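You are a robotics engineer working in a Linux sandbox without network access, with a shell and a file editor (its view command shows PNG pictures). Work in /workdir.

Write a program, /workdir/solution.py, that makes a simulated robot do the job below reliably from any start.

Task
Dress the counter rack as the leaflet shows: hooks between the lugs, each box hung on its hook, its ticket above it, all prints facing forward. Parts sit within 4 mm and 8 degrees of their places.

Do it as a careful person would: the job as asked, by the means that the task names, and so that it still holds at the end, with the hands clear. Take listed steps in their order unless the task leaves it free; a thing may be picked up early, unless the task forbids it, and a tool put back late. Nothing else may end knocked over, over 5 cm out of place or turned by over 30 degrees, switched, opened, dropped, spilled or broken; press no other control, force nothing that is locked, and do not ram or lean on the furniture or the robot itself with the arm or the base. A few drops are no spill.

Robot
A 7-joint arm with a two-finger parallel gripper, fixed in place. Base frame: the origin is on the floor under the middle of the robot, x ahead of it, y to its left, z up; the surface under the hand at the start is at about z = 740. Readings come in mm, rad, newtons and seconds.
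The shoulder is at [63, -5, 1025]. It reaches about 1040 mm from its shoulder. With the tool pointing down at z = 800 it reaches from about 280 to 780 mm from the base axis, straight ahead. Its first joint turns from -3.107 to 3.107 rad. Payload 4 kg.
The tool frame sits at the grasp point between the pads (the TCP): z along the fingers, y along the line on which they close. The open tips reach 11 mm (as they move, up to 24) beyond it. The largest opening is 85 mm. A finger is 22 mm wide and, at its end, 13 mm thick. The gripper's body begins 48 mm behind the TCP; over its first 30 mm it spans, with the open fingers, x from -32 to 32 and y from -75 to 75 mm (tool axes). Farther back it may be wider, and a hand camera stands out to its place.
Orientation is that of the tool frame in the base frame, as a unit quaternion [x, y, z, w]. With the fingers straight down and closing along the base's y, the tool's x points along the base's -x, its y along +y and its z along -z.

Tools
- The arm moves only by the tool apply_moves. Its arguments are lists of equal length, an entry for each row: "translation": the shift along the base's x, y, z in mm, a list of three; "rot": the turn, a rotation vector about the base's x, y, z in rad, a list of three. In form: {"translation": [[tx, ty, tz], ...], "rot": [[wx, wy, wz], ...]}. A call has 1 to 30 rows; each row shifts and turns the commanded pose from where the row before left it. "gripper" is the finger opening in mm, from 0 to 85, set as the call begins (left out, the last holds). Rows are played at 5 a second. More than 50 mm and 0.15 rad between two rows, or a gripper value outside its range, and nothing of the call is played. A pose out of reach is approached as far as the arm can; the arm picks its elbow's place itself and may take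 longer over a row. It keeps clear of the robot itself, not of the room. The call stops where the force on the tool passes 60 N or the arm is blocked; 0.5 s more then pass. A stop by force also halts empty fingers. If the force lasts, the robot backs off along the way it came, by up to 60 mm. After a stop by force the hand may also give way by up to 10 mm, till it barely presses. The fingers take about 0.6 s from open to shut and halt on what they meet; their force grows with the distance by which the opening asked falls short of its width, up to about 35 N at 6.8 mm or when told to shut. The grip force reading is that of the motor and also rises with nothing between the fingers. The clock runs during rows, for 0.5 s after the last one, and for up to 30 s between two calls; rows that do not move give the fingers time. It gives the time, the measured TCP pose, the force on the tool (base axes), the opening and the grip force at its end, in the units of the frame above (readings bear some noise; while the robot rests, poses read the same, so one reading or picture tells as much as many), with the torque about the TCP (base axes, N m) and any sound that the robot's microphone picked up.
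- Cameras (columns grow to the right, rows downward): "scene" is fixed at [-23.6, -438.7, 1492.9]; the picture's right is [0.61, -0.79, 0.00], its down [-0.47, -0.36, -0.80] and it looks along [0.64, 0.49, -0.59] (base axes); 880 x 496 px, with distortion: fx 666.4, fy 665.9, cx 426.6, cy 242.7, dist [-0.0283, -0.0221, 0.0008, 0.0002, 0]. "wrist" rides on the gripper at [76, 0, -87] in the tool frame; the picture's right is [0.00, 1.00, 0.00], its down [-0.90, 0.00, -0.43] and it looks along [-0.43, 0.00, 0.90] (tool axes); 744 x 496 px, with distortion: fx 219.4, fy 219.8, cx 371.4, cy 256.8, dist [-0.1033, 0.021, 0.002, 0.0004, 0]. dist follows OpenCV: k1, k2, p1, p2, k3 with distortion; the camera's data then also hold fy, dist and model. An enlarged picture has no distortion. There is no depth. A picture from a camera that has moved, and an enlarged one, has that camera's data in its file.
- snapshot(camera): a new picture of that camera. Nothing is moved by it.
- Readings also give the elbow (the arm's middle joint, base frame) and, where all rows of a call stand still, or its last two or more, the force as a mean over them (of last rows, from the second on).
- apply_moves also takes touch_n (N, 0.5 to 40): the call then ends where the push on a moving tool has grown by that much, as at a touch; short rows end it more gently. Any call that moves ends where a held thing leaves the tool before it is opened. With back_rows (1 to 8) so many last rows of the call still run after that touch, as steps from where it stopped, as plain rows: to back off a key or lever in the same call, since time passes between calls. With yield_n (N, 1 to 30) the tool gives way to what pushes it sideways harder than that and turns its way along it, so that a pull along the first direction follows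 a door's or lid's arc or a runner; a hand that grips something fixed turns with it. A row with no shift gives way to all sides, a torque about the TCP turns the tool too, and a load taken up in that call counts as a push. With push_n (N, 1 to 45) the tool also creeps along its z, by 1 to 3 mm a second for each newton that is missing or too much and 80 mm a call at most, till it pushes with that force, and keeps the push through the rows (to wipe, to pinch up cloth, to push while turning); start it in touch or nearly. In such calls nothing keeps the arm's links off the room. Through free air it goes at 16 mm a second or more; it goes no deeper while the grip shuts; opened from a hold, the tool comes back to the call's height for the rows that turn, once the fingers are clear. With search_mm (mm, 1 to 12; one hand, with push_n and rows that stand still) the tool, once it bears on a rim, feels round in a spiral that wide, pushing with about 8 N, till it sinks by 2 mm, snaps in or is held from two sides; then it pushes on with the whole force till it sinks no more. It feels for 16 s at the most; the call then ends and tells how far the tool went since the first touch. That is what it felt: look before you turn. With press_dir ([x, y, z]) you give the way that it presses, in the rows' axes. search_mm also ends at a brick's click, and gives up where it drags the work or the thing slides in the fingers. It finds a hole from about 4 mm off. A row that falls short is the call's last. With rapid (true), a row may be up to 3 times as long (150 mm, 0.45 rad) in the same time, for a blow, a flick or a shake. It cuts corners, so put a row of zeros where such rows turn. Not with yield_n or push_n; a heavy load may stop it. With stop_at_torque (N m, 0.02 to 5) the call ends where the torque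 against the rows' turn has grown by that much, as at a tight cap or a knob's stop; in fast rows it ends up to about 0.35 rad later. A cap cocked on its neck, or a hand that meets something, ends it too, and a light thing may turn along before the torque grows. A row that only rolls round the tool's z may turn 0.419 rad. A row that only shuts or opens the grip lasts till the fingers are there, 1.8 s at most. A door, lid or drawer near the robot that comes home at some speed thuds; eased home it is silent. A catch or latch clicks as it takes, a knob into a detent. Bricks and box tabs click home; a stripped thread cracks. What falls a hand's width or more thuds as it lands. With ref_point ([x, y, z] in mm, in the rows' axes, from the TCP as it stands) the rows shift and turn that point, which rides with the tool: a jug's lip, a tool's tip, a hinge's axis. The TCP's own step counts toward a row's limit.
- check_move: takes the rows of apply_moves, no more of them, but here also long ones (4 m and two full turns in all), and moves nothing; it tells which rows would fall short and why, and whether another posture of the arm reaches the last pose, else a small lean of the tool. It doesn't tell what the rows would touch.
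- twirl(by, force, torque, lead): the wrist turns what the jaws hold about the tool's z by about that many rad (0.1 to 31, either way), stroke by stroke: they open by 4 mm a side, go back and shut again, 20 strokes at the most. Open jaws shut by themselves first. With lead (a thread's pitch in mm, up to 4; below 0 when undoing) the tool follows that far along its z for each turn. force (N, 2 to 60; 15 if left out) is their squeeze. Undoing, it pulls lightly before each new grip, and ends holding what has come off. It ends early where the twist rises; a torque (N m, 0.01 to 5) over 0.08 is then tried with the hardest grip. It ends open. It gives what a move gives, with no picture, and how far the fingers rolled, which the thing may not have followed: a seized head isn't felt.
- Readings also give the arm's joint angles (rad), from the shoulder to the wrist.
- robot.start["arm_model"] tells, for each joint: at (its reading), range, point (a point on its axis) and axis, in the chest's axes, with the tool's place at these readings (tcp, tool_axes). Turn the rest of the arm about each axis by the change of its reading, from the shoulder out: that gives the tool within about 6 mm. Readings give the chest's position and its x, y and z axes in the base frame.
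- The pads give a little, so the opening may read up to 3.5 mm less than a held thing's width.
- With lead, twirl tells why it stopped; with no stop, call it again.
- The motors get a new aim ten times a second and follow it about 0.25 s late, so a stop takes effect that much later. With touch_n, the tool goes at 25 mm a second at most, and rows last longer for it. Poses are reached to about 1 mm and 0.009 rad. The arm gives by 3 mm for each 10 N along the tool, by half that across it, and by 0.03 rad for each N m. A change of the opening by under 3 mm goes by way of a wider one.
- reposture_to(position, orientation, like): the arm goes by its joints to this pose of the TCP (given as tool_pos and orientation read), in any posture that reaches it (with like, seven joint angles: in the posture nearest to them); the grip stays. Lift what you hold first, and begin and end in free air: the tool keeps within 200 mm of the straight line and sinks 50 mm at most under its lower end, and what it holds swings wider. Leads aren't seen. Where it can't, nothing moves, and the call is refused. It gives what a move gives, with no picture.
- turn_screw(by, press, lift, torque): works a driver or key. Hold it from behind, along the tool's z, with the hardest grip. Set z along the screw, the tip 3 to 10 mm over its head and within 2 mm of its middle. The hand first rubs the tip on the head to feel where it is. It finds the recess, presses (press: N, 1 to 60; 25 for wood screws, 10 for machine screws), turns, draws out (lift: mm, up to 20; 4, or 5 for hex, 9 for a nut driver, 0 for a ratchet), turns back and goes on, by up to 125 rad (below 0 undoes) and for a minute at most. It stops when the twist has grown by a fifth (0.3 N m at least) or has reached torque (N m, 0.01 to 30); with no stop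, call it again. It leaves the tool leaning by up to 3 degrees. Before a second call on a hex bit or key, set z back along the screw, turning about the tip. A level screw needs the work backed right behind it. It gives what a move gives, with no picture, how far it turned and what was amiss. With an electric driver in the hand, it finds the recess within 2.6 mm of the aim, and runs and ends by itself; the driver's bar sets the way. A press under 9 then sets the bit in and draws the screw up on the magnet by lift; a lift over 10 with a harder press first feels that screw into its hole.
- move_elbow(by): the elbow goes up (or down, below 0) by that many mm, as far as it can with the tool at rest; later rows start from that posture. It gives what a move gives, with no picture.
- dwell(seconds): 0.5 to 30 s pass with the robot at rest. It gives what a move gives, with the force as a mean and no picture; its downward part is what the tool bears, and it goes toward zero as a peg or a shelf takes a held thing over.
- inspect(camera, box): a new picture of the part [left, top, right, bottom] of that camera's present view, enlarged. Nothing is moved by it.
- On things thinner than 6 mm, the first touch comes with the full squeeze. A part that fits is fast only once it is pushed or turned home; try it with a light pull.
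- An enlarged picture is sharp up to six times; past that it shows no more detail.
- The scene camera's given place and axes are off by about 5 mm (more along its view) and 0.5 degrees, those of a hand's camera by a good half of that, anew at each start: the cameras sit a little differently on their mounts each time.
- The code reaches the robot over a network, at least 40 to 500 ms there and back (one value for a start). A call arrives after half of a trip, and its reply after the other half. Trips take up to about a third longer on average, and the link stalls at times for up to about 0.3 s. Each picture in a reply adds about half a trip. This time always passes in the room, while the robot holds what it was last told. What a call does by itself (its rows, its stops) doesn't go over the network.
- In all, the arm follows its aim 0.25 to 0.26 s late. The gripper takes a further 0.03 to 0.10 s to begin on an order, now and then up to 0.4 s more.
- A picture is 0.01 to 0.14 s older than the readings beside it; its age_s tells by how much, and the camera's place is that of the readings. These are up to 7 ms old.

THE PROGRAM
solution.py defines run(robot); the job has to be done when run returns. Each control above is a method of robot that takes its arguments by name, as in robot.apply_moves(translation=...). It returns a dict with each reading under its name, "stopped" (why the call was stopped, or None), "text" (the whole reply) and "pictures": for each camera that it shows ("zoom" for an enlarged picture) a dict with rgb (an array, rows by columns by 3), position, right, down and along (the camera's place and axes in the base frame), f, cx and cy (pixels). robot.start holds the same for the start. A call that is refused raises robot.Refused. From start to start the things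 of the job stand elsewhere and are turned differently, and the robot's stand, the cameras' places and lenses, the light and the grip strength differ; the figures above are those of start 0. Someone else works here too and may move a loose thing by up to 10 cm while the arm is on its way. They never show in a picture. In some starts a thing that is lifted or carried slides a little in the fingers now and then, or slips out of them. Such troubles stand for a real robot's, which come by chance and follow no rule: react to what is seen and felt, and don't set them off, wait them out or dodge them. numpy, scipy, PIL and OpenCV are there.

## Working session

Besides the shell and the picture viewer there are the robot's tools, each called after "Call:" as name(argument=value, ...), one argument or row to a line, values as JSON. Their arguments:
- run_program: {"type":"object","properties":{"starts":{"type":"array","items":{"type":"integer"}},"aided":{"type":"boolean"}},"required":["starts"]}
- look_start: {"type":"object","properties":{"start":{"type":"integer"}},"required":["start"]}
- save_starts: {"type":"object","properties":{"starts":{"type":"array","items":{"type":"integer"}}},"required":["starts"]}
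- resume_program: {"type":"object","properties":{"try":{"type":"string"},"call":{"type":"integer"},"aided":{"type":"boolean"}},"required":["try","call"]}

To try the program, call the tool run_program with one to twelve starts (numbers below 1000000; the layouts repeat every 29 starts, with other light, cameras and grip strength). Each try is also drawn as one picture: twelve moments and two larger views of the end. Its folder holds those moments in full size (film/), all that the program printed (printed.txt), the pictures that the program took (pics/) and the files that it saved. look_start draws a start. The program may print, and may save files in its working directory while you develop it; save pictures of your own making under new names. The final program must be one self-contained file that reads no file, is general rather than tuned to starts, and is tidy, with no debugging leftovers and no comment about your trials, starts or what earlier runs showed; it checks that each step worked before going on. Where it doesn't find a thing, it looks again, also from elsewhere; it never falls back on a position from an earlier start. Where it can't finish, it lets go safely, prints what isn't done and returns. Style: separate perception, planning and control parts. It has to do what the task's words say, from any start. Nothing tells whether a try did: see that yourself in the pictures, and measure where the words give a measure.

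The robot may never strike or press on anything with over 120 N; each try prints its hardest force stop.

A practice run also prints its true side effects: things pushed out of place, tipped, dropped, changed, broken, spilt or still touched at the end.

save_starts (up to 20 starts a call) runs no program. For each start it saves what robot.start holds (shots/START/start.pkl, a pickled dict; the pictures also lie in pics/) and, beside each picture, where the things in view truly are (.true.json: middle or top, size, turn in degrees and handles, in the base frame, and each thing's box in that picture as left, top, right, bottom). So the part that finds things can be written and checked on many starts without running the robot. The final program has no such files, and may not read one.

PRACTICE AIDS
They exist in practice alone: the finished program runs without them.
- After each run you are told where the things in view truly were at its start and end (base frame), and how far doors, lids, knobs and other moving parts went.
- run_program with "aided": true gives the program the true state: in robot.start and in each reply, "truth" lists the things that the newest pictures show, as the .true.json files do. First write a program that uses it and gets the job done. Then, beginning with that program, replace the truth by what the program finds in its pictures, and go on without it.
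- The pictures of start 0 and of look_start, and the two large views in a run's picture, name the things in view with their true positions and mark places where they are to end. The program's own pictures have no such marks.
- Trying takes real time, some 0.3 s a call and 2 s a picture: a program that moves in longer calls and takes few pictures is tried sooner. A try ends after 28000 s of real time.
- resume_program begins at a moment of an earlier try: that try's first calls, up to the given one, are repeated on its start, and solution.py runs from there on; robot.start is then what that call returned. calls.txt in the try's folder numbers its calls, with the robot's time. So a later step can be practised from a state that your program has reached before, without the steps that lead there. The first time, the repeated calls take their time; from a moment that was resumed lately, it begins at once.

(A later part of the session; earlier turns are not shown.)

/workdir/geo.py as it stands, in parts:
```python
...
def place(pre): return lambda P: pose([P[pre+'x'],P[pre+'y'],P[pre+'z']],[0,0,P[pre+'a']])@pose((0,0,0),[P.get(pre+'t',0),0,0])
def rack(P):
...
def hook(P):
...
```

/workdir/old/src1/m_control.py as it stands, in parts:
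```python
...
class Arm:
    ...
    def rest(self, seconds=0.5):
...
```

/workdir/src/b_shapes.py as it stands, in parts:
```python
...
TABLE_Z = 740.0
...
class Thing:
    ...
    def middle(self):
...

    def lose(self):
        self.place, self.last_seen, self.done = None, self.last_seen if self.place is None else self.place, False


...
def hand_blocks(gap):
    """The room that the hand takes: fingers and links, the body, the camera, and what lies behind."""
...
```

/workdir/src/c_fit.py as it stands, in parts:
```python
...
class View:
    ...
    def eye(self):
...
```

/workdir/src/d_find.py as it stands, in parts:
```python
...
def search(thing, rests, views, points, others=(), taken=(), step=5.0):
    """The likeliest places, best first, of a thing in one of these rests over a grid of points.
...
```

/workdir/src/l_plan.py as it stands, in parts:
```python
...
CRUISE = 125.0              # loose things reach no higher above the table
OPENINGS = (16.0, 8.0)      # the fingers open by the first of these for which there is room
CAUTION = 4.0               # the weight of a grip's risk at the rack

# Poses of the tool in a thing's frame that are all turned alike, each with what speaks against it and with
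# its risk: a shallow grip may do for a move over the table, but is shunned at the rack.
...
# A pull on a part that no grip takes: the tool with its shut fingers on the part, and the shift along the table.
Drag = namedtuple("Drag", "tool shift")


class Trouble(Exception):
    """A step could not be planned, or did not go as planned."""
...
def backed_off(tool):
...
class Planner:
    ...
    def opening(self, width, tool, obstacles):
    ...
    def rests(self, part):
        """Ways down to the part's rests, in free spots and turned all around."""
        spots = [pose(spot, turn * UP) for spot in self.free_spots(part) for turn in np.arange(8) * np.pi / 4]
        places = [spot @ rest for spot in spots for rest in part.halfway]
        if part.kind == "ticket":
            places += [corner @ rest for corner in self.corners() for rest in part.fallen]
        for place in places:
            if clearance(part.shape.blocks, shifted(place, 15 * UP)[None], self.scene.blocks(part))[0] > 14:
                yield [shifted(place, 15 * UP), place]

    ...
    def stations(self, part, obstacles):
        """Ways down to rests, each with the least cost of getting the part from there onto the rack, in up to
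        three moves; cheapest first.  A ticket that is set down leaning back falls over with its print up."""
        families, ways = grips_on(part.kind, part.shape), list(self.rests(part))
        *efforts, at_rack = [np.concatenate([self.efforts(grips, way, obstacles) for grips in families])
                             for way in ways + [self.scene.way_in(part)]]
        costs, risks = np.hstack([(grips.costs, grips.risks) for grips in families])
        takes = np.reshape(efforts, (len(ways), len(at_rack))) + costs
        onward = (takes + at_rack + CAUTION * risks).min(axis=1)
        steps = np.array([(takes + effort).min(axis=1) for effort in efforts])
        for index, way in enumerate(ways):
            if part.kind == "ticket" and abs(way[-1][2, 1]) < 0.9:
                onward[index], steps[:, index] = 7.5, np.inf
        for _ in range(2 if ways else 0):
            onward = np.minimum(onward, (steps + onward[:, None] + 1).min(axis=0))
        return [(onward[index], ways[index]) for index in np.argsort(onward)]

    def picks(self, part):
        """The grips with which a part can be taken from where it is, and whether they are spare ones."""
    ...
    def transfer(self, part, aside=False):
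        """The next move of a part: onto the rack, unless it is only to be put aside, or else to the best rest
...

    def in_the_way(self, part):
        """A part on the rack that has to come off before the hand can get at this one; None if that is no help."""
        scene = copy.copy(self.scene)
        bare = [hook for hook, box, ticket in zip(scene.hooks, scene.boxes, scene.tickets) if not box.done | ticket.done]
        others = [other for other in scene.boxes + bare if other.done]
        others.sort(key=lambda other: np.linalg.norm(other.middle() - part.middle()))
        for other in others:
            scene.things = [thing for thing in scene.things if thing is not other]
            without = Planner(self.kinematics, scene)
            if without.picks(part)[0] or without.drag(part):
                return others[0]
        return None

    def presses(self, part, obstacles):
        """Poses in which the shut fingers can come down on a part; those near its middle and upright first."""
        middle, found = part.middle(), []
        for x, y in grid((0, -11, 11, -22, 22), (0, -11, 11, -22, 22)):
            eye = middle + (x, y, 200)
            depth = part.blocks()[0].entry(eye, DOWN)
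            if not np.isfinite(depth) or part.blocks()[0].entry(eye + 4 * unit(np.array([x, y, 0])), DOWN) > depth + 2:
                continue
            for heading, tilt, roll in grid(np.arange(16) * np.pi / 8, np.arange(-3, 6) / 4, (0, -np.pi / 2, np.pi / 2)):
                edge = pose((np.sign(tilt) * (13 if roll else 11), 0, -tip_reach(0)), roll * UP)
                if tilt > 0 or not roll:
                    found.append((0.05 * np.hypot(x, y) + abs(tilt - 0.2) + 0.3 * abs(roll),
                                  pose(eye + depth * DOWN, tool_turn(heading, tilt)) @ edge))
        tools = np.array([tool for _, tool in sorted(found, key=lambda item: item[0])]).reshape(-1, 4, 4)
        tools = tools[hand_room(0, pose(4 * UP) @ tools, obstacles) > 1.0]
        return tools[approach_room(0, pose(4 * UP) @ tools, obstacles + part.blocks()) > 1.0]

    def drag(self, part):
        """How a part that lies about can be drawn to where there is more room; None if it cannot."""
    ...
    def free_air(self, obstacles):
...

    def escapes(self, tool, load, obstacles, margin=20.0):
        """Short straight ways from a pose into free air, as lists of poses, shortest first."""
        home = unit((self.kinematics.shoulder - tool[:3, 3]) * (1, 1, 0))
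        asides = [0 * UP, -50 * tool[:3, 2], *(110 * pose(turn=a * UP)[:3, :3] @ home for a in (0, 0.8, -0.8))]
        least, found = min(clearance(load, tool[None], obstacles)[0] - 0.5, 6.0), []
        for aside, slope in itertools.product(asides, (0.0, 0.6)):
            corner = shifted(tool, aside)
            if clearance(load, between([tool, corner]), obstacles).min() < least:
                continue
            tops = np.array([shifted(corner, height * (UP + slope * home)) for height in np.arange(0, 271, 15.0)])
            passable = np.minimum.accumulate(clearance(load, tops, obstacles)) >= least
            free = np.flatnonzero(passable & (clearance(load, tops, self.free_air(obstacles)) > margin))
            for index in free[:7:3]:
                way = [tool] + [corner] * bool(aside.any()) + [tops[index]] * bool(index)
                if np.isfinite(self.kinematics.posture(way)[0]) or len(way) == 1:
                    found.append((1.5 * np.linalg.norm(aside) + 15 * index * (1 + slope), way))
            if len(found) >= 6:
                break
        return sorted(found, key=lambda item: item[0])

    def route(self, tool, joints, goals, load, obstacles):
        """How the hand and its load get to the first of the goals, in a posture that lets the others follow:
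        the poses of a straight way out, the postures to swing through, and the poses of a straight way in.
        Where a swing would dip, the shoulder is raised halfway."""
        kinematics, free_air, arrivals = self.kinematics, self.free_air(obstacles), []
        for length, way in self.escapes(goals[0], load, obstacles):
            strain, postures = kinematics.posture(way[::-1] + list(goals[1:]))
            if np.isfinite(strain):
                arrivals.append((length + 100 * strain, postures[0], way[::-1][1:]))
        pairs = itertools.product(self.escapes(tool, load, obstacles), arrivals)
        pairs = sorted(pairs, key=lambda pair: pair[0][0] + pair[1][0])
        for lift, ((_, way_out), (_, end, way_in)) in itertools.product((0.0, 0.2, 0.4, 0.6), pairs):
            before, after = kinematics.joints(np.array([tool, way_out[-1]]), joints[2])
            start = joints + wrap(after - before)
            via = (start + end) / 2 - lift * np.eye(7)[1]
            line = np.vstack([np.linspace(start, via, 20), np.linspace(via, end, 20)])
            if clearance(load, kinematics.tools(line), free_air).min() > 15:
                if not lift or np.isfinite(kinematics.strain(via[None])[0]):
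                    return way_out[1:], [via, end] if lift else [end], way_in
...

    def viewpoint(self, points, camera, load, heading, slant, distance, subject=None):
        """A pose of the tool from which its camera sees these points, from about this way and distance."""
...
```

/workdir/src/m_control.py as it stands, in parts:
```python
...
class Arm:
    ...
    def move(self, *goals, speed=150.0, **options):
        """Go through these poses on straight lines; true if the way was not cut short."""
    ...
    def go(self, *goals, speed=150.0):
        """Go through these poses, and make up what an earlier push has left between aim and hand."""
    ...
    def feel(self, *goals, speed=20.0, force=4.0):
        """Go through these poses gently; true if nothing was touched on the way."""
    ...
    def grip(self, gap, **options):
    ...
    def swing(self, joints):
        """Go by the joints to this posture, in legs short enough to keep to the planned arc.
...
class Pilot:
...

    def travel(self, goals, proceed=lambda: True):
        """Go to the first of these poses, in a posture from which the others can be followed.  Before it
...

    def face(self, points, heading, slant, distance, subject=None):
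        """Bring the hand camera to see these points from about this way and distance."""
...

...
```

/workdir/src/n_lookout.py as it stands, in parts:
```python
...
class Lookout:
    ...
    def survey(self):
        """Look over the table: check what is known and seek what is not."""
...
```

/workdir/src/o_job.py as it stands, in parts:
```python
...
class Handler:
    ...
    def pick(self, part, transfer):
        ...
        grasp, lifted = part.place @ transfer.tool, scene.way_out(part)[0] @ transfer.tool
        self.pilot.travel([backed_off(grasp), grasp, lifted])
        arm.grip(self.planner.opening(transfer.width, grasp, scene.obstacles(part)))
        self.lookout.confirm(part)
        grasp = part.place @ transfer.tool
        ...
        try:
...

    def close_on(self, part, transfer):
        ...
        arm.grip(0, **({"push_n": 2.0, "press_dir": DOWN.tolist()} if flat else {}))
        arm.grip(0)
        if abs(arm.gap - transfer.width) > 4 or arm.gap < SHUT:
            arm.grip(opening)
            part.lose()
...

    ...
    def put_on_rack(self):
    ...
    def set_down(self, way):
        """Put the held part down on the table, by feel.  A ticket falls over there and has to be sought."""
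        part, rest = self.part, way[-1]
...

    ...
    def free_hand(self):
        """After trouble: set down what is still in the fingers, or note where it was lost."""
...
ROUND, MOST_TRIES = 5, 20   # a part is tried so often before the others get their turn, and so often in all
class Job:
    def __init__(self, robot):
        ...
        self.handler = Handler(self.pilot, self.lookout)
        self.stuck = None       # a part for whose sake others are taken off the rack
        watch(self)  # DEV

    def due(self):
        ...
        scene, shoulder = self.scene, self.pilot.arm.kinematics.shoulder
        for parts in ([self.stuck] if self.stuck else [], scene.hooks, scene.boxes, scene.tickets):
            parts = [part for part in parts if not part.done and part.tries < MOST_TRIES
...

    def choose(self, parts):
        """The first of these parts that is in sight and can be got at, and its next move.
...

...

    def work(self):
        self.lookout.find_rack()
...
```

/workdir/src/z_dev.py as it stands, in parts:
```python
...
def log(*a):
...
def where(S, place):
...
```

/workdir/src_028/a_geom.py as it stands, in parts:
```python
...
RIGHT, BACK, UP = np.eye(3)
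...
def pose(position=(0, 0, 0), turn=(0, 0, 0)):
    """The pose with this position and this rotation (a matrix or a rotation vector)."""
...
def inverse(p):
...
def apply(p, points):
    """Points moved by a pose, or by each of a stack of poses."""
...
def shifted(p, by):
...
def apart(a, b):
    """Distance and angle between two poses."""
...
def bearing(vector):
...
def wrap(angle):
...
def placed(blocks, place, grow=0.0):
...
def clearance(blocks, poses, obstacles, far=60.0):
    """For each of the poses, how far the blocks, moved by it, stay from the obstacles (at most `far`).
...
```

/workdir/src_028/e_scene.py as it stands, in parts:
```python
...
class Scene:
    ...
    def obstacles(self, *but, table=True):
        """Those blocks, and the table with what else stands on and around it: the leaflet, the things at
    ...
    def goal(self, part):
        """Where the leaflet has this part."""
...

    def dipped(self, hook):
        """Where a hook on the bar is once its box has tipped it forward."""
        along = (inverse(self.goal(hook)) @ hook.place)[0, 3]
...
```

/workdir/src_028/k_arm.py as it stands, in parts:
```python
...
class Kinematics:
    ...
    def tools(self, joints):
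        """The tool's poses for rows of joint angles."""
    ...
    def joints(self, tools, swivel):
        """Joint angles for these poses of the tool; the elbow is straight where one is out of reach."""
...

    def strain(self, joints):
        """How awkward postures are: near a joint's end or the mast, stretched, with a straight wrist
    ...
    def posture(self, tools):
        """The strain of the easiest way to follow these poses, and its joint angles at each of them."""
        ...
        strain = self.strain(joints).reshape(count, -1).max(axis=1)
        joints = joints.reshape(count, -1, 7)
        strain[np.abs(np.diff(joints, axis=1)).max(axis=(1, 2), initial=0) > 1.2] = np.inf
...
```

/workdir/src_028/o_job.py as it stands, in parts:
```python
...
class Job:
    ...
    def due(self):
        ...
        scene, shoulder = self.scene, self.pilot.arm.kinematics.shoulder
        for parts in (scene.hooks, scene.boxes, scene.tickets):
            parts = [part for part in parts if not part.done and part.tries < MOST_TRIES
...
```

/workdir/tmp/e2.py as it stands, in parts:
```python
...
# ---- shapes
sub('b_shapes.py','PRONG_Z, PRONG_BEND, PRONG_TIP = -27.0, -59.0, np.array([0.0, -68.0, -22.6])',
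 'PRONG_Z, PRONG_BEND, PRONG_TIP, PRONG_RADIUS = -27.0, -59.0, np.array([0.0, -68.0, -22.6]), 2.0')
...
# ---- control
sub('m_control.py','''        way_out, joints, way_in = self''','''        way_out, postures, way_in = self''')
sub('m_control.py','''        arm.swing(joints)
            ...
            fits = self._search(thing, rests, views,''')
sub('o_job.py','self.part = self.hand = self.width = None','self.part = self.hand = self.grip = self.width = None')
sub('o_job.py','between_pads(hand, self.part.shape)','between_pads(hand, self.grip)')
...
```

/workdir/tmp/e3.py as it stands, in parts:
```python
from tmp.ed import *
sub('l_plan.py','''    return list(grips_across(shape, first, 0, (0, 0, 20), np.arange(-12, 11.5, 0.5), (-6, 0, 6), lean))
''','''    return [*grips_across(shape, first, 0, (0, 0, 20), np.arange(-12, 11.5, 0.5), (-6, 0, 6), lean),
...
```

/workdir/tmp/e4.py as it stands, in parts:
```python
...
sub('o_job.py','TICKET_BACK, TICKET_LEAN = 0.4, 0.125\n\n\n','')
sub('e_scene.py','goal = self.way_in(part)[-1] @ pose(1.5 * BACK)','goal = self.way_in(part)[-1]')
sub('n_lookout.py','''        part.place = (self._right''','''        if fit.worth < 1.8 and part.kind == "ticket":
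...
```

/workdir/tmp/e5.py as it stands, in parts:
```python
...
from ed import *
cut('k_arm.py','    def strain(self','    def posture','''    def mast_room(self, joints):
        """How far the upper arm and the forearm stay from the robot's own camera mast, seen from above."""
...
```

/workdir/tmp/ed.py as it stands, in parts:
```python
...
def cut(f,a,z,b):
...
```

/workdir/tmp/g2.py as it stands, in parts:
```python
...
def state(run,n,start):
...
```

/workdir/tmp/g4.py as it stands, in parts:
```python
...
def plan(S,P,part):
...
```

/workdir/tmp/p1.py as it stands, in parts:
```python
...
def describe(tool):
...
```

```bash
cd /workdir; cat > tmp/h1.py <<'E'
from tmp.g2 import *
S,L,V,P=state('029_start3',159,3); K=P.kinematics
S.hooks[0].place=None
print([(t.name, where(S,t.place)) for t in S.things if t.place is not None])
q0=np.array([1.2,0.6,0.28,2.16,1.55,-1.19,-0.46]); t0=K.tools(q0[None])[0]
t1=pose(apply(S.rack,(-363.1,-200.9,210.6)),t0[:3,:3])
q1=q0+wrap(np.diff(K.joints(np.array([t0,t1]),q0[2]),axis=0)[0]); print(q1)
q2=np.array([0.84,0.68,0.01,1.72,1.09,-0.09,0.55])
line=np.linspace(q1,q2,12); T=K.tools(line)
for q,t in zip(line,T):
    print(q, apply(inverse(S.rack),t[:3,3]).round(), S.rack[:3,:3].T@t[:3,2], [clearance([b],t[None],P.free_air(S.obstacles()))[0].round() for b in hand_blocks(0)])
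print(V[160]['truth'] and [(t['name'],np.round(t['centre']),t['yaw']) for t in V[160]['truth']])
print(S.rack)
E
python3 tmp/h1.py; sed -n 1091,1105p runs/029_start3/log.txt | cut -c1-200; grep -n "CALIB\|RACK again" runs/029_start3/log.txt | cut -c1-200 | tail -22
```

```text
[('red box', '[ 255. -177.   88.] yaw -13 down [-0.  0. -1.]'), ('green box', '[ -40. -217.   80.] yaw -6 down [-0. -0. -1.]'), ('blue box', '[ -20. -154.   62.] yaw -87 down [ 0. -0. -1.]'), ('hook holder', '[-259.  -88.    0.] yaw 10 down [-0. -0. -1.]'), ('ticket holder', '[278.   4.   0.] yaw 32 down [-0.    0.01 -1.  ]'), ('red ticket', '[278.   5.  18.] yaw 32 down [ 0.    0.05 -1.  ]'), ('green ticket', '[260.  34.  18.] yaw 32 down [ 0.01 -0.05 -1.  ]'), ('blue ticket', '[298. -27.  17.] yaw 32 down [ 0.   -0.02 -1.  ]'), ('middle hook', '[ -75. -199.   17.] yaw -96 down [0.   0.01 1.  ]'), ('right hook', '[ 190. -129.    8.] yaw -45 down [ 0.01  1.   -0.  ]')]
[ 1.21  0.56  0.28  2.15  1.57 -1.18 -0.51]
[ 1.21  0.56  0.28  2.15  1.57 -1.18 -0.51] [-363. -201.  211.] [-0.88  0.   -0.48] [np.float64(60.0), np.float64(60.0), np.float64(60.0), np.float64(60.0), np.float64(60.0), np.float64(60.0), np.float64(60.0), np.float64(60.0), np.float64(60.0), np.float64(60.0), np.float64(60.0)]
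[ 1.18  0.57  0.26  2.11  1.52 -1.08 -0.41] [-351. -157.  198.] [-0.85  0.1  -0.52] [np.float64(50.0), np.float64(51.0), np.float64(56.0), np.float64(59.0), np.float64(60.0), np.float64(60.0), np.float64(60.0), np.float64(60.0), np.float64(60.0), np.float64(60.0), np.float64(60.0)]
[ 1.14  0.58  0.23  2.07  1.48 -0.98 -0.31] [-335. -115.  188.] [-0.81  0.2  -0.55] [np.float64(38.0), np.float64(41.0), np.float64(44.0), np.float64(49.0), np.float64(48.0), np.float64(56.0), np.float64(49.0), np.float64(60.0), np.float64(60.0), np.float64(60.0), np.float64(60.0)]
[ 1.11  0.59  0.21  2.04  1.44 -0.88 -0.22] [-316.  -73.  180.] [-0.76  0.29 -0.58] [np.float64(29.0), np.float64(33.0), np.float64(35.0), np.float64(41.0), np.float64(38.0), np.float64(50.0), np.float64(37.0), np.float64(60.0), np.float64(58.0), np.float64(60.0), np.float64(58.0)]
[ 1.08  0.61  0.18  2.    1.39 -0.78 -0.12] [-294.  -34.  174.] [-0.7   0.38 -0.61] [np.float64(21.0), np.float64(27.0), np.float64(27.0), np.float64(36.0), np.float64(31.0), np.float64(46.0), np.float64(29.0), np.float64(60.0), np.float64(52.0), np.float64(60.0), np.float64(44.0)]
[ 1.04  0.62  0.16  1.96  1.35 -0.68 -0.03] [-268.    3.  170.] [-0.63  0.46 -0.63] [np.float64(16.0), np.float64(23.0), np.float64(22.0), np.float64(32.0), np.float64(25.0), np.float64(43.0), np.float64(23.0), np.float64(60.0), np.float64(30.0), np.float64(60.0), np.float64(16.0)]
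[ 1.01  0.63  0.13  1.92  1.31 -0.59  0.07] [-239.   36.  167.] [-0.55  0.53 -0.64] [np.float64(13.0), np.float64(21.0), np.float64(19.0), np.float64(30.0), np.float64(22.0), np.float64(42.0), np.float64(18.0), np.float64(60.0), np.float64(4.0), np.float64(60.0), np.float64(-4.0)]
[ 0.97  0.64  0.11  1.88  1.26 -0.49  0.17] [-208.   66.  165.] [-0.47  0.59 -0.66] [np.float64(11.0), np.float64(12.0), np.float64(16.0), np.float64(19.0), np.float64(20.0), np.float64(27.0), np.float64(-11.0), np.float64(60.0), np.float64(-5.0), np.float64(60.0), np.float64(8.0)]
[ 0.94  0.65  0.08  1.84  1.22 -0.39  0.26] [-175.   92.  163.] [-0.38  0.64 -0.67] [np.float64(-7.0), np.float64(-14.0), np.float64(4.0), np.float64(-5.0), np.float64(20.0), np.float64(5.0), np.float64(-21.0), np.float64(38.0), np.float64(-1.0), np.float64(42.0), np.float64(29.0)]
[ 0.91  0.66  0.06  1.8   1.18 -0.29  0.36] [-141.  114.  162.] [-0.29  0.67 -0.68] [np.float64(-28.0), np.float64(-34.0), np.float64(-17.0), np.float64(-25.0), np.float64(4.0), np.float64(-11.0), np.float64(-7.0), np.float64(32.0), np.float64(9.0), np.float64(31.0), np.float64(44.0)]
[ 0.87  0.67  0.03  1.76  1.13 -0.19  0.45] [-106.  131.  162.] [-0.2   0.69 -0.69] [np.float64(3.0), np.float64(3.0), np.float64(6.0), np.float64(5.0), np.float64(3.0), np.float64(1.0), np.float64(-4.0), np.float64(39.0), np.float64(18.0), np.float64(27.0), np.float64(57.0)]
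[ 0.84  0.68  0.01  1.72  1.09 -0.09  0.55] [-71. 144. 161.] [-0.11  0.7  -0.71] [np.float64(10.0), np.float64(19.0), np.float64(16.0), np.float64(29.0), np.float64(23.0), np.float64(33.0), np.float64(21.0), np.float64(30.0), np.float64(28.0), np.float64(25.0), np.float64(60.0)]
[('display hook', array([ 23., 475., 753.]), -86.0), ('crayon box', array([511.,  74., 797.]), -58.0), ('hook ticket', array([695., 160., 770.]), -21.0), ('display hook', array([284., 266., 765.]), -141.0), ('chalk box', array([275., 254., 793.]), -51.0), ('hook ticket', array([707., 192., 770.]), -21.0), ('display hook', array([492., 153., 779.]), -90.0), ('paper clip box', array([333., 284., 784.]), -132.0), ('hook ticket', array([680., 123., 770.]), -21.0), ('pen carton', array([ 643., -127.,  748.]), 39.0), ('ticket holder', array([695., 158., 749.]), -21.0), ('counter rack', array([578., 307., 835.]), -86.0)]
[[  0.71   0.71   0.   457.31]
 [ -0.71   0.71   0.   379.  ]
 [  0.     0.     1.   740.  ]
 [  0.     0.     0.     1.  ]]
TROUBLE a move was cut short: stopped in row 8: the force on the tool passed its limit at 60 N (the readings are from after the stop); the commanded pose is now the measured one
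      move t=2732.3 at [ 228.  -105.1  174.3] miss [-0.4 -1.4  2. ] 0.009 F [-0.2  0.  -0.4] gap 0.1   stops so far: 1, the hardest at 60 N
      swing t=2735.7 at [ 130.8 -118.5  273.3] miss [ 0.  -0.2  0.6] 0.005 F [ 0.3  0.6 -0.3] gap 0.1 [ 0.29  0.52 -0.23  1.3   0.05  1.51  1.9 ] off 0.02  stops so far: 1, the hardest at 60 N
      swing t=2739.0 at [  50.8 -188.7  327.7] miss [-0.6  0.  -0.1] 0.006 F [ 0.1  0.2 -0.6] gap 0.1 [ 0.45  0.05 -0.17  1.74  0.    1.22  1.  ] off 0.04  stops so far: 1, the hardest at 60 N
      swing t=2742.3 at [  -0.5 -278.4  328. ] miss [ 0.1 -0.3  0. ] 0.003 F [-0.6  0.   0.4] gap 0.1 [ 0.68 -0.42 -0.01  2.19 -0.05  0.93  0.12] off 0.01  stops so far: 1, the hardest at 60 N
      grip t=2744.3 at [  -0.5 -278.3  328.1] miss [0. 0. 0.] 0.000 F [ 0.8 -0.6 -0.5] gap 84.9 85  stops so far: 1, the hardest at 60 N
      swing t=2746.8 at [ 115.1 -236.6  319. ] miss [ 0.3 -0.7 -0.6] 0.001 F [ 0.5  0.  -0.5] gap 84.9 [ 0.24 -0.16  0.04  2.04 -0.25  0.95  0.7 ] off 0.05  stops so far: 1, the hardest at 60 N
      swing t=2749.3 at [ 278.8 -255.2  298.7] miss [-0.3 -0.4 -0.6] 0.007 F [-0.3 -1.   0.6] gap 84.9 [-0.27  0.1   0.02  1.87 -0.47  0.99  1.3 ] off 0.02  stops so far: 1, the hardest at 60 N
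      picture 160 f=474 real 5721
      swing t=2752.3 at [ 148.  -255.2  299. ] miss [-0.9  0.1 -0.3] 0.005 F [ 0.1 -0.1 -0.3] gap 84.9 [-0.04 -0.15 -0.03  2.12 -0.41  0.89  1.01] off 0.03  stops so far: 1, the hardest at 60 N
      picture 161 f=472 real 5726
      swing t=2755.7 at [  68.5 -249.4  296. ] miss [-0.3 -0.1 -0.2] 0.003 F [0.  0.4 1. ] gap 84.9 [ 0.31 -0.24 -0.03  2.18 -0.24  0.84  0.57] off 0.03  stops so far: 1, the hardest at 60 N
      swing t=2757.8 at [  -1.2 -254.4  298.9] miss [ 0.1  0.  -0.4] 0.002 F [-0.6 -0.2  0.5] gap 84.9 [ 0.69 -0.33 -0.01  2.24 -0.06  0.78  0.12] off 0.01  stops so far: 1, the hardest at 60 N
      picture 162 f=476 real 5733
      swing t=2761.5 at [ -70.7 -255.2  292.1] miss [ 0.  -0.3 -0.3] 0.002 F [-0.3  0.1 -0.9] gap 84.9 [ 1.24 -0.27  0.12  2.2   0.19  0.84 -0.43] off 0.07  stops so far: 1, the hardest at 60 N
13:CALIB [[0.7059962652265727, 0.7082155558063736, 0.0, 457.05949832793044], [-0.7082155558063735, 0.7059962652265727, 0.0, 379.15511939700156], [0.0, 0.0, 0.9999999999999999, 739.9985526956159], [0.0
28:  RACK again 0.96 0.98 [0.2 0.  0.1] [-0.  -0.   0.1] TRUE err fit [0.2 0.3 0.1] kept [-0.1  0.3 -0. ]
115:  RACK again 0.96 0.98 [ 0.3  0.  -0. ] [-0. -0.  0.] TRUE err fit [ 0.3  0.3 -0. ] kept [-0.   0.3 -0. ]
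219:  RACK again 0.83 0.92 [-0.3 -0.  -0.1] [-0. -0.  0.] TRUE err fit [-0.3  0.3 -0.1] kept [ 0.1  0.3 -0. ]
287:  RACK again 0.95 0.98 [-0. -0. -0.] [-0.  0. -0.] TRUE err fit [-0.   0.3 -0. ] kept [-0.   0.3 -0. ]
367:  RACK again 0.96 0.98 [ 0.3 -0.1 -0. ] [-0. -0. -0.] TRUE err fit [ 0.3  0.2 -0. ] kept [-0.   0.3 -0. ]
421:  RACK again 0.93 0.95 [ 0.1  0.2 -0. ] [-0. -0.  0.] TRUE err fit [ 0.1  0.5 -0. ] kept [ 0.1  0.3 -0. ]
475:  RACK again 0.96 0.98 [ 0.1 -0.  -0. ] [-0. -0.  0.] TRUE err fit [ 0.2  0.3 -0. ] kept [ 0.1  0.3 -0. ]
720:  RACK again 0.85 1.00 [-0.3  0.2 -0. ] [-0. -0. -0.] TRUE err fit [-0.2  0.5 -0. ] kept [ 0.1  0.3 -0. ]
783:  RACK again 0.96 0.98 [ 0.2  0.1 -0. ] [-0. -0.  0.] TRUE err fit [ 0.2  0.4 -0. ] kept [ 0.   0.4 -0. ]
865:  RACK again 0.96 0.97 [ 0.  -0.3  0. ] [-0.  0.  0.] TRUE err fit [0.1 0.2 0. ] kept [ 0.1  0.4 -0. ]
919:  RACK again 0.95 0.97 [ 0.1  0.1 -0. ] [-0. -0. -0.] TRUE err fit [ 0.2  0.5 -0. ] kept [ 0.1  0.3 -0. ]
951:  RACK again 0.95 0.97 [ 0.1 -0.  -0. ] [-0. -0.  0.] TRUE err fit [ 0.3  0.3 -0. ] kept [ 0.1  0.4 -0. ]
982:  RACK again 0.96 0.98 [-0.   0.1 -0.1] [-0.  0. -0.] TRUE err fit [ 0.2  0.5 -0. ] kept [ 0.2  0.3 -0. ]
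1013:  RACK again 0.95 0.99 [ 0.1 -0.1  0. ] [-0. -0.  0.] TRUE err fit [0.3 0.3 0. ] kept [ 0.2  0.4 -0. ]
1111:  RACK again -0.26 0.06 [-0.1  0.1 -0. ] [-0.   0.  -0.1] TRUE err fit [-136.4  -56.9   -0. ] kept [-136.2  -57.    -0. ]
1126:CALIB [[0.0673351752068517, 0.9977304115741198, 0.0, 600.5129517338244], [-0.9977304115741199, 0.0673351752068517, 0.0, 308.16563660588514], [0.0, 0.0, 1.0, 739.9968755231876], [0.0, 0.0, 0.0, 1.
1314:  RACK again 0.95 0.97 [0.3 0.1 0.1] [-0. -0. -0.] TRUE err fit [0.6 0.2 0.1] kept [ 0.4  0.  -0. ]
1402:  RACK again 0.77 0.93 [-0.1  0.3  0.1] [ 0.  -0.  -0.1] TRUE err fit [0.3 0.4 0.1] kept [ 0.4  0.1 -0. ]
1462:  RACK again 0.29 0.92 [-2.4  0.  -0. ] [-0.  -0.   0.2] TRUE err fit [-1.9  0.2 -0. ] kept [ 0.4  0.2 -0. ]
1497:  RACK again 0.94 0.98 [1.  0.1 0. ] [-0.  0. -0.] TRUE err fit [0.7 0.2 0. ] kept [-0.3  0.2 -0. ]
1526:  RACK again 0.82 0.90 [ 0.6  0.2 -0.2] [ 0.  0. -0.] TRUE err fit [ 0.6  0.3 -0.2] kept [-0.   0.2 -0. ]
```

```bash
cd /workdir; cat > tmp/ff.py <<'E'
import sys,re,numpy as np
last=''
for i,l in enumerate(open(f'runs/{sys.argv[1]}/log.txt')):
    if l.startswith('PART'): last=l
    m=re.search(r' F \[([^\]]*)\]',l); 
    if m:
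        f=np.linalg.norm(np.array(m.group(1).split(),float)); mm=re.search(r'miss \[([^\]]*)\] ([\d.]+)',l)
        if f>float(sys.argv[2]) or 'heard' in l or 'passed its limit' in l:
            if last: print(last[:130].rstrip()); last=''
            print(i+1,l[:175].rstrip())
    if 'RACK again' in l and 'kept' in l:
        k=np.array(re.search(r'kept \[([^\]]*)\]',l).group(1).split(),float)
        if np.linalg.norm(k)>1.5: print(i+1,l[:150].rstrip())
E
python3 tmp/ff.py 029_start5 6; echo; python3 tmp/ff.py 029_start6 6
```

```text
PART red ticket [281.  31.  19.] yaw 3 down [-0.01  0.03 -1.  ] x+23+ tip [0.  4.2 9.8]
558       move t=1174.1 at [ -58.2 -130.    74.1] miss [-2.1 -1.8 -2.7] 0.018 F [-6.  -2.6 -2.4] gap 54.0
560       LOST t=1178.2 at [ -57.6 -132.4   70.4] miss [0. 0. 0.] 0.000 F [-5.3 -0.6 -4.4] gap 0.2
578   RACK again 0.70 0.50 [ 3.  -0.9 -0. ] [-0.  -0.  -0.2] TRUE err fit [15.2  1.   0. ] kept [12.3  1.9  0. ]

PART right hook [-250. -142.   56.] yaw -0 down [-0.   -0.01 -1.  ] y+11+ tip [  2.7   0.  -13.7]
132       LOST t=266.3 at [ 87.3  -0.3 269.4] miss [0. 0. 0.] 0.000 F [ 0.   0.4 -0.3] gap 0.0  the held thing left the tool; the commanded pose is now the measured one heard: thu
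PART right hook [27. -3. 20.] yaw 14 down [ 1.  0. -0.] DRAG by [-56. -57.   0.] z [-0.6   0.59 -0.54] x [-0.71 -0.71  0.  ]
207       move t=485.6 at [-11.8 -65.1  54.8] miss [ 1.7 -0.6  0.1] 0.007 F [2.9 0.2 5.3] gap 0.0 {'push_n': 5.0, 'press_dir': [-0.0, -0.0, -1.0]}
PART right hook [-26. -53.  20.] yaw 125 down [ 1.   -0.02  0.01] y+135+ tip [0. 0. 0.] REST [ 265. -207.   14.] yaw -141 down [ 1
266       move t=659.4 at [-91.7 -65.7 153.5] miss [ 2.8  5.3 66.4] 0.182 F [-1.5 -0.9  1.1] gap 85.2  stopped in row 8: the force on the tool passed its limit at 78 N (the readin
PART right hook [-27. -53.  21.] yaw 179 down [ 1.   -0.    0.01] y+135+ tip [0. 0. 0.] REST [ 265. -207.   14.] yaw -141 down [ 1
297       move t=755.9 at [-106.6  -68.8   92.9] miss [-10.9  12.8   4.9] 0.064 F [-18.    5.8  12.6] gap 85.6   stops so far: 1, the hardest at 78 N
312   RACK again 0.92 0.96 [8.9 4.2 0. ] [-0.   0.  -1.5] TRUE err fit [-0.3  0.5 -0. ] kept [-8.7 -3.7 -0. ]
PART right hook [-27. -54.  21.] yaw -161 down [1.   0.   0.02] y+135+ tip [0. 0. 0.] REST [ 262. -204.   14.] yaw -139 down [ 1.
342       move t=900.3 at [-106.5  -69.2   93.9] miss [-9.8 13.2  5.2] 0.061 F [-15.8   6.7   9.8] gap 85.6   stops so far: 1, the hardest at 78 N
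343       move t=901.1 at [-89.9 -72.5  86.6] miss [-0.9 -1.1 -2.1] 0.015 F [-8.7  4.9  1.8] gap 86.3   stops so far: 1, the hardest at 78 N
364   RACK again 0.89 0.96 [10.5  3.2  0.1] [-0.   0.  -1.1] TRUE err fit [-0.2 -0.5  0. ] kept [-10.3  -3.7  -0. ]
PART red box [-24. -46.  17.] yaw -6 down [0. 1. 0.] DRAG by [ 126. -114.    0.] z [-0.03  0.68 -0.73] x [-0.04  0.73  0.68]
978       move t=2392.3 at [  99.2 -213.8   42.8] miss [-0.4 -2.4 -8.1] 0.003 F [-1.6  0.8  5.8] gap 0.0 {'push_n': 5.0, 'press_dir': [-0.0, -0.0, -1.0]}  stops so far: 1, the har
PART red box [  92. -201.   88.] yaw 48 down [ 0.  0. -1.] x+23+ tip [  0.    3.8 -31.2]
1189       LOST t=2847.6 at [  93.4 -204.1  224.7] miss [0. 0. 0.] 0.000 F [-0.1 -0.4  0.8] gap 0.0  stopped in row 5: the held thing left the tool; the commanded pose is now the m
```

```bash
cd /workdir; cat > tmp/h2.py <<'E'
from tmp.g2 import *
S,L,V,P=state('029_start5',197,5); K=P.kinematics
print(K.low,K.high, apply(inverse(S.rack),K.shoulder))
print([(t.name, where(S,t.place)) for t in S.things if t.place is not None])
d=V[197]; tool=d['tool']; part=S.boxes[0]
q0=np.array([-1.16,0.45,-0.69,2.41,1.16,-0.74,-0.24])
for at,load in (((-84.2,-94.8,78.2),hand_blocks(53)+placed(part.shape.blocks,d['hand'])),((-56.1,-152.4,55.9),hand_blocks(70))):
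    t=pose(apply(S.rack,at),tool[:3,:3])
    print('joints',K.joints(t[None],-0.69), K.posture([t]), clearance(load,t[None],S.obstacles()))
    for l,w in P.escapes(t,load,S.obstacles()): print('out',round(l),[apply(inverse(S.rack),p[:3,3]).round() for p in w],K.posture(w)[1][-1], K.joints(np.array(w),-0.69)[-1])
E
python3 tmp/h2.py
```

```text
[-3.05 -2.2  -3.05  0.03 -3.05 -2.04 -3.05] [3.05 2.2  3.05 2.53 3.05 2.04 3.05] [   7.06 -630.18  284.75]
[('green box', '[ 278. -197.   80.] yaw -90 down [ 0. -0. -1.]'), ('blue box', '[-147. -200.   62.] yaw 90 down [ 0. -0. -1.]'), ('hook holder', '[-276.  -88.   -0.] yaw 30 down [-0. -0. -1.]'), ('ticket holder', '[294.  32.  -0.] yaw 3 down [ 0.  0. -1.]'), ('red ticket', '[-90.  -2. 201.] yaw 0 down [-0.   -0.02 -1.  ]'), ('green ticket', '[  1.  -1. 202.] yaw -0 down [-0.01 -0.07 -1.  ]'), ('blue ticket', '[-105.   39.   10.] yaw -88 down [-0.  1. -0.]'), ('left hook', '[-90.   0. 185.] yaw -0 down [ 0.   -0.05 -1.  ]'), ('middle hook', '[  1.   0. 185.] yaw 0 down [ 0.   -0.06 -1.  ]'), ('right hook', '[ 115. -200.    7.] yaw 90 down [ 0.    1.   -0.01]')]
joints [[-0.63  1.22 -0.69  2.36  0.33 -1.11  0.79]] (np.float64(0.4774801899340347), array([[-0.11,  1.03,  0.  ,  2.38,  0.51, -1.39,  0.14]])) [6.13]
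joints [[-0.82  1.4  -0.69  2.49  0.44 -1.19  1.01]] (np.float64(inf), array([[-0.27,  1.17,  0.  ,  2.5 ,  0.64, -1.59,  0.34]])) [27.86]
```

```bash
cd /workdir; cp -r src src_029; cat tmp/ed.py; cat > tmp/e30.py <<'E'
from tmp.ed import *
# kinematics: slack
cut('k_arm.py','    def strain(self, joints):','        joints = joints.reshape(count, -1, 7)','''    def strain(self, joints, slack=0.0):
        """How awkward postures are: near a joint's end or the mast, stretched, with a straight wrist
        or the elbow aside.  Infinite where they come too close, less the slack."""
        room, mast_room = np.minimum(joints - self.low, self.high - joints), self.mast_room(joints)
        strain = (0.5 * joints[:, 2] ** 2 + 8 * (np.maximum(0, 0.4 - room) ** 2).sum(axis=1)
                  + 8 * np.maximum(0, 0.35 - np.abs(joints[:, 5])) ** 2 + 3 * np.maximum(0, 0.75 - joints[:, 3]) ** 2
                  + 0.002 * np.maximum(0, 140 - mast_room) ** 2)
        to_spare = np.min([room.min(axis=1) - 0.08, joints[:, 3] - 0.3, (mast_room - 110) / 100], axis=0)
        return np.where(to_spare + slack < 0, np.inf, strain)

    def posture(self, tools, slack=0.0):
        """The strain of the easiest way to follow these poses, and its joint angles at each of them."""
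        tools, count = np.array(tools), len(self.SWIVELS)
        joints = self.joints(np.tile(tools, (count, 1, 1)), np.repeat(self.SWIVELS, len(tools)))
        strain = self.strain(joints, slack).reshape(count, -1).max(axis=1)
''')
E
python3 -c "
import inspect,sys
sys.path.insert(0,'.')
import tmp.ed as e; print(inspect.getsource(e))"
```

```text
def sub(f,a,b):
    f='/workdir/src/'+f; s=open(f).read(); assert s.count(a)==1,(f,a,s.count(a)); open(f,'w').write(s.replace(a,b))
def cut(f,a,z,b):
    f='/workdir/src/'+f; s=open(f).read(); assert s.count(a)==1,(f,a,s.count(a)); i=s.index(a); j=len(s) if z is None else s.index(z,i+1); open(f,'w').write(s[:i]+b+s[j:])
def sub(f,a,b):
    f='/workdir/src/'+f; s=open(f).read(); assert s.count(a)==1,(f,a,s.count(a)); open(f,'w').write(s.replace(a,b))
def cut(f,a,z,b):
    f='/workdir/src/'+f; s=open(f).read(); assert s.count(a)==1,(f,a,s.count(a)); i=s.index(a); j=len(s) if z is None else s.index(z,i+1); open(f,'w').write(s[:i]+b+s[j:])
```

```bash
cd /workdir; cat >> tmp/e30.py <<'E'
sub('l_plan.py','''CAUTION = 4.0               # the weight of a grip's risk at the rack
''','''CAUTION = 4.0               # the weight of a grip's risk at the rack
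SLACK = 0.07                # where need be, the arm goes this much nearer to its limits than it plans to
''')
sub('l_plan.py','''Drag = namedtuple("Drag", "tool shift")
''','''Drag = namedtuple("Drag", "tool shift")
# The poses of a straight way out, the postures to swing through, and the poses of a straight way in.
Route = namedtuple("Route", "way_out postures way_in")
''')
sub('l_plan.py','''        three moves; cheapest first.  A ticket that is set down leaning back falls over with its print up."""''',
'''        three moves; cheapest first.  From there a part that topples needs moves that cannot be told yet."""''')
sub('l_plan.py','''            if part.kind == "ticket" and abs(way[-1][2, 1]) < 0.9:
''','''            if part.topples(way[-1]):
''')
sub('b_shapes.py','''    def lose(self):
''','''    def topples(self, place):
        """Whether it falls on its back when it is let go at this place on the table."""
        return self.kind != "box" and abs(place[2, 2]) > 0.9

    def lose(self):
''')
cut('l_plan.py','    def in_the_way(self, part):','    def presses(','''    def in_the_way(self, part):
        """A box or a bare hook that has to be put aside before the hand can get at this part; None if putting
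        one or two aside is no help.  What is on the rack is the later choice."""
        scene = copy.copy(self.scene)
        others = [other for other in scene.boxes + [hook for hook in scene.hooks if hook.done and scene.bare(hook)]
                  if other is not part and other.place is not None]
        others.sort(key=lambda other: np.linalg.norm((other.middle() - part.middle())[:2]) + 60 * other.done)
        for count in (1, 2):
            for aside in itertools.combinations(others[:3], count):
                scene.things = [thing for thing in self.scene.things if thing not in aside]
                without = Planner(self.kinematics, scene)
                if without.picks(part)[0] or without.drag(part):
                    return aside[0]
        return None

''')
sub('e_scene.py','''    def dipped(self, hook):
''','''    def bare(self, hook):
        """Whether neither a box nor a ticket is on this hook, be it well or badly."""
        return all(part.place is None or apart(part.place, self.goal(part))[0] > 40
                   for part in (self.boxes[hook.seat], self.tickets[hook.seat]))

    def dipped(self, hook):
''')
sub('l_plan.py','def escapes(self, tool, load, obstacles, margin=20.0):','def escapes(self, tool, load, obstacles, slack=0.0):')
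sub('l_plan.py','self.free_air(obstacles)) > margin))','self.free_air(obstacles)) > 20))')
sub('l_plan.py','if np.isfinite(self.kinematics.posture(way)[0]) or len(way) == 1:','if np.isfinite(self.kinematics.posture(way, slack)[0]) or len(way) == 1:')
cut('l_plan.py','    def route(self, tool, joints, goals','    def viewpoint(','''    def arrivals(self, goals, load, obstacles):
        """Ways from free air to the first of the goals that let the others follow: the cost of each,
        the posture in which it begins, and its poses."""
        found = []
        for slack in (0.0, SLACK) if clearance(load, goals[0][None], obstacles)[0] > -3 else ():
            for length, way in self.escapes(goals[0], load, obstacles, slack):
                strain, postures = self.kinematics.posture(way[::-1] + list(goals[1:]), slack)
                if np.isfinite(strain):
                    found.append((length + 100 * strain, postures[0], way[::-1][1:]))
            if found:
                return found
        raise Trouble("there is no way in")

    def route(self, tool, joints, arrivals, load, obstacles):
        """How the hand and its load get to one of the arrivals; None if no way is free.
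        Where a swing would dip, the shoulder is raised halfway."""
        kinematics, free_air = self.kinematics, self.free_air(obstacles)
        ways_out = [(0.0, [tool])] if clearance(load, tool[None], free_air)[0] > 15 else []
        ways_out += self.escapes(tool, load, obstacles) or self.escapes(tool, load, obstacles, SLACK)
        pairs = sorted(itertools.product(ways_out, arrivals), key=lambda pair: pair[0][0] + pair[1][0])
        for lift, ((_, way_out), (_, end, way_in)) in itertools.product((0.0, 0.2, 0.4, 0.6), pairs):
            before, after = kinematics.joints(np.array([tool, way_out[-1]]), joints[2])
            start = joints + wrap(after - before)
            via = (start + end) / 2 - lift * np.eye(7)[1]
            line = np.vstack([np.linspace(start, via, 25), np.linspace(via, end, 25)])
            if clearance(load, kinematics.tools(line), free_air).min() > 15:
                if not lift or np.isfinite(kinematics.strain(via[None])[0]):
                    return Route(way_out[1:], [via, end] if lift else [end], way_in)
        return None

''')
cut('m_control.py','    def travel(self, goals','    def face(','''    def _set_out(self, arrivals):
        """Bring the hand to where a free swing begins, and give the route from there.  The arm picks its elbow's
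        place itself, so the swing is checked anew from there.  Where no way is free the hand feels its way up."""
        arm = self.arm
        for _ in range(5):
            load = hand_blocks(round(arm.gap)) + arm.load
            route = self.planner.route(arm.tool, arm.joints, arrivals, load, self.scene.obstacles())
            if route is None:
                if arm.tool[2, 3] > TABLE_Z + 3 * CRUISE:
                    break
                arm.feel(shifted(arm.tool, 80 * UP), speed=25.0)
            elif route.way_out:
                arm.go(*route.way_out)
            else:
                return route
        raise Trouble("no free route")

    def travel(self, goals, proceed=lambda: True, gap=None):
        """Go to the first of these poses, in a posture from which the others can be followed.  Before it
        leaves free air the hand sets its fingers to the gap, if any, and asks whether to proceed; true if it did."""
        arm = self.arm
        load = hand_blocks(round(arm.gap if gap is None else gap)) + arm.load
        route = self._set_out(self.planner.arrivals(goals, load, self.scene.obstacles()))
        for joints in route.postures:
            arm.swing(joints)
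        if gap is not None:
            arm.grip(gap)
        if not proceed():
            return False
        arm.go(*route.way_in, speed=100.0)
        return True

''')
sub('o_job.py','''        self.pilot.travel([backed_off(grasp), grasp, lifted])
        arm.grip(self.planner.opening(transfer.width, grasp, scene.obstacles(part)))
''','''        opening = self.planner.opening(transfer.width, grasp, scene.obstacles(part))
        self.pilot.travel([backed_off(grasp), grasp, lifted], gap=opening)
''')
sub('o_job.py','''        arm.grip(0)
        self.pilot.travel([backed_off(above), above, shifted(above, drag.shift)])
''','''        self.pilot.travel([backed_off(above), above, shifted(above, drag.shift)], gap=0.0)
''')
sub('o_job.py','''by feel.  A ticket falls over there and has to be sought."""''','''by feel.  One that may fall over has to be sought afterwards."""''')
sub('o_job.py','''        if part.kind == "ticket":
            part.lose()
''','''        if part.kind == "ticket" or part.topples(rest):
            part.lose()
''')
sub('o_job.py','''a part for whose sake others are taken off the rack''','''a part for whose sake others are put aside''')
sub('o_job.py','''        for parts in ([self.stuck] if self.stuck else [], scene.hooks, scene.boxes, scene.tickets):''','''        for parts in (scene.hooks, scene.boxes, scene.tickets):''')
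cut('o_job.py','    def choose(self, parts):','    def work(self):','''    def choose(self, due):
        """The first of the parts that is in sight and can be got at, and its next move.
        If there is none, what is in the way of one is put aside, and that one goes first."""
        parts = [self.stuck] if self.stuck and self.stuck.tries < MOST_TRIES else due
        planner, in_sight = self.pilot.planner, [part for part in parts if part.place is not None]
        for part in in_sight:
            if move := planner.transfer(part, aside=part not in due) or planner.drag(part):
                part.tries += 1
                return part, move
            log("NO GRIP", part.name, where(self.scene, part.place))  # DEV
        for part in in_sight:
            if (other := planner.in_the_way(part)) and (move := planner.transfer(other, aside=True)):
                self.stuck, part.tries = part, part.tries + 1
                return other, move
        for part in parts:
            part.tries += ROUND
        raise Trouble("out of sight or out of reach: " + ", ".join(part.name for part in parts))

    def handle(self, part, move):
        log("PART", part.name, where(self.scene, part.place), describe(move))  # DEV
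        if isinstance(move, Drag):
            return self.handler.drag(part, move)
        self.handler.pick(part, move)
        if part is self.stuck:
            self.stuck = None
        return self.handler.set_down(move.rest) if move.rest else self.handler.put_on_rack()

    def recover(self):
        """Free the hand and look anew."""
        with contextlib.suppress(Trouble):
            self.handler.free_hand()
        for _ in range(2):
            with contextlib.suppress(Trouble):
                return self.lookout.survey()

''')
E
python3 -m tmp.e30 && cat build.py && python3 build.py && python3 -c "import solution" ; cat tmp/p1.py; cat tmp/g4.py
```

```text
import glob,sys,re
final='final' in sys.argv
src=''.join(open(f).read() for f in sorted(glob.glob('/workdir/src/[a-y]_*.py')))
if final: src=''.join(l for l in src.splitlines(True) if not l.rstrip().endswith('# DEV'))
else:
    src+=open('/workdir/src/z_dev.py').read()
    for a in sys.argv[1:]: src+='\n'+open(a).read()
compile(src,'solution.py','exec'); open('/workdir/solution.py','w').write(src); print(len(src.splitlines()),'lines')
2161 lines
# grip families and planning on true layouts
import sys; sys.path.insert(0,'/workdir')
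from dev import *; load(globals(),'l')
C=pickle.load(open('tmp/calib.pkl','rb')); K=Kinematics(pickle.load(open('shots/0/start.pkl','rb')))
NAME={'red box':'crayon box','green box':'chalk box','blue box':'paper clip box'}
def truth_scene(rack,T):
    S=Scene(); S.rack=S.table=rack
    def uniq(name):
        o=[]
        for t in T:
            if t['name']==name and all(np.linalg.norm(np.subtract(t['centre'],u['centre']))>10 for u in o): o.append(t)
        return o
    for b in S.boxes:
        t=uniq(NAME[b.name]); h=BOX_SIZES[b.paint][2]
        if t: b.place=tpose(t[0],(0,0,(h+26)/2-26))
    for h,t in zip(S.hooks,uniq('display hook')): h.place=tpose(t,(0,31.8,8.5))
    for h,t in zip(S.tickets,uniq('hook ticket')): h.place=tpose(t,(0,0,-11))
    for t in uniq('hook holder'): S.holders[0].place=tpose(t,(0,12.8,-28))
    for t in uniq('ticket holder'): S.holders[1].place=tpose(t,(0,0,-9))
    return S
def describe(tool):
    if abs(tool[2,1])>.5: return 'z'+str(tool[:3,2].round(1))
    x=abs(tool[0,1])>.5; z=tool[:3,2]
    lean=np.degrees(np.arctan2(z[1] if x else z[0],-z[2])); side=np.sign((np.cross(tool[:3,0],z))[0 if x else 1])*(-1 if x else 1)
    return f"{'xy'[1-int(x)]}{lean:+.0f}{'+' if side>0 else '-'}"
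if __name__=='__main__':
  S=Scene()
  for p in (S.hooks[0],S.boxes[0],S.tickets[0]):
    t0=time.time(); F=grips_on(p.kind,p.shape); print(p.kind,len(F),sum(len(f.tools) for f in F),f'{time.time()-t0:.1f}s')
  R=pickle.load(open('tmp/racks.pkl','rb'))
  for s in eval(sys.argv[1]):
    T=sum([json.load(open(f))['things'] for f in glob.glob(f'shots/{s}/pics/*.true.json')],[])
    S=truth_scene(R[s],T); P=Planner(K,S); row=[]; t0=time.time()
    for p in S.parts:
        if p.place is not None:
            try:
                tr=P.transfer(p); row.append(describe(tr.tool)+('R' if tr.rest else ''))
                if len(sys.argv)>2: print(p.name,apply(tr.tool,(0,0,tip_reach(tr.width))))
            except Trouble as e: row.append('FAIL')
        else: row.append('?')
        p.place=S.goal(p); p.done=True
    print(s,*row,f'{time.time()-t0:.0f}s',flush=True)
import sys; sys.path.insert(0,'/workdir')
from tmp.g2 import *
def plan(S,P,part):
    t0=time.time(); tr=P.transfer(part); t1=time.time()
    if tr: return describe(tr.tool)+(' REST '+where(S,tr.rest[-1]) if tr.rest else '')+f' {t1-t0:.0f}s'
    d=P.drag(part); R=S.rack[:3,:3].T
    return (f"DRAG by {(R @ d.shift).round()} z {R @ d.tool[:3, 2]} x {R @ d.tool[:3, 0]}" if d else 'NONE')+f' {t1-t0:.0f}s {time.time()-t1:.0f}s'
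if __name__=='__main__':
  for run,n,start,name in [('024_start9',42,9,'left hook'),('024_start14',40,14,'right hook'),('024_start28',46,28,'right hook'),('024_start14',89,14,'green box'),('024_start21',130,21,'red ticket'),('024_start24',163,24,'green ticket'),('023_start9',60,9,'left hook'),('024_start28',205,28,'red ticket')]:
    S,L,V,P=state(run,n,start); part=[p for p in S.parts if p.name==name][0]
    if part.place is None: print('none'); continue
    print(run,name,where(S,part.place),'->',plan(S,P,part),flush=True)
```

```bash
cd /workdir; python3 - <<'E'
from tmp.ed import *
sub('o_job.py','''        parts = [self.stuck] if self.stuck and self.stuck.tries < MOST_TRIES else due
''','''        parts = [self.stuck] if self.stuck and not self.stuck.done and self.stuck.tries < MOST_TRIES else due
''')
E
cat > tmp/h3.py <<'E'
from tmp.g4 import *
S,L,V,P=state('029_start5',197,5); K=P.kinematics
d=V[197]; tool=d['tool']; part=S.boxes[0]
for at,q,load in (((-84.2,-94.8,78.2),[-0.63,1.22,-0.69,2.36,0.33,-1.11,0.79],hand_blocks(53)+placed(part.shape.blocks,d['hand'])),((-56.1,-152.4,55.9),[-0.82,1.4,-0.69,2.49,0.44,-1.19,1.01],hand_blocks(70))):
    t=pose(apply(S.rack,at),tool[:3,:3]); t0=time.time()
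    goal=P.viewpoint(apply(S.rack,[(0,-110,0)]),pose((76,0,-87)),load,bearing(S.rack[:3,1]),0.3,460.)
    r=P.route(t,np.array(q),P.arrivals([goal],load,S.obstacles()),load,S.obstacles())
    print(r and ([apply(inverse(S.rack),p[:3,3]).round() for p in r.way_out],r.postures),time.time()-t0)
S,L,V,P=state('029_start3',60,3); part=S.hooks[1]
print([(t.name, where(S,t.place),t.done) for t in S.things if t.place is not None])
print(plan(S,P,part)); t0=time.time(); o=P.in_the_way(part); print(o and o.name,time.time()-t0)
if o:
    tr=P.transfer(o,aside=True); print(describe(tr.tool),where(S,tr.rest[-1])); o.place=tr.rest[-1]; print(plan(S,P,part))
E
python3 -m tmp.h3
```

```text
([array([ -65., -136.,   98.]), array([ -65., -136.,  218.])], [array([ 0.03, -0.2 ,  0.  ,  2.06,  0.02,  0.83, -0.03])]) 0.5634279251098633
([array([ -56., -152.,  266.])], [array([ 0.03, -0.2 ,  0.  ,  2.06,  0.02,  0.83, -0.03])]) 0.3710014820098877
[('red box', '[ 255. -177.   88.] yaw -12 down [-0. -0. -1.]', False), ('green box', '[ -41. -217.   80.] yaw -6 down [ 0.  0. -1.]', False), ('blue box', '[ -20. -154.   62.] yaw -87 down [ 0.  0. -1.]', False), ('hook holder', '[-259.  -87.    0.] yaw 10 down [-0. -0. -1.]', False), ('ticket holder', '[279.   4.   0.] yaw 32 down [-0.    0.01 -1.  ]', False), ('red ticket', '[278.   5.  18.] yaw 32 down [ 0.    0.05 -1.  ]', False), ('green ticket', '[260.  35.  18.] yaw 32 down [ 0.01 -0.05 -1.  ]', False), ('blue ticket', '[298. -27.  18.] yaw 32 down [ 0.   -0.04 -1.  ]', False), ('left hook', '[-311.  -99.   56.] yaw 10 down [ 0.01 -0.03 -1.  ]', False), ('middle hook', '[ -75. -199.   15.] yaw -96 down [-0.  0.  1.]', False), ('right hook', '[ 89.   1. 185.] yaw 0 down [ 0.01 -0.05 -1.  ]', True)]
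NONE 133s 0s
green box 0.642409086227417Traceback (most recent call last):
  File "<frozen runpy>", line 203, in _run_module_as_main
  File "<frozen runpy>", line 88, in _run_code
  File "/workdir/tmp/h3.py", line 13, in <module>
    tr=P.transfer(o,aside=True); print(describe(tr.tool),where(S,tr.rest[-1])); o.place=tr.rest[-1]; print(plan(S,P,part))
                                                ^^^^^^^
AttributeError: 'NoneType' object has no attribute 'tool'
```

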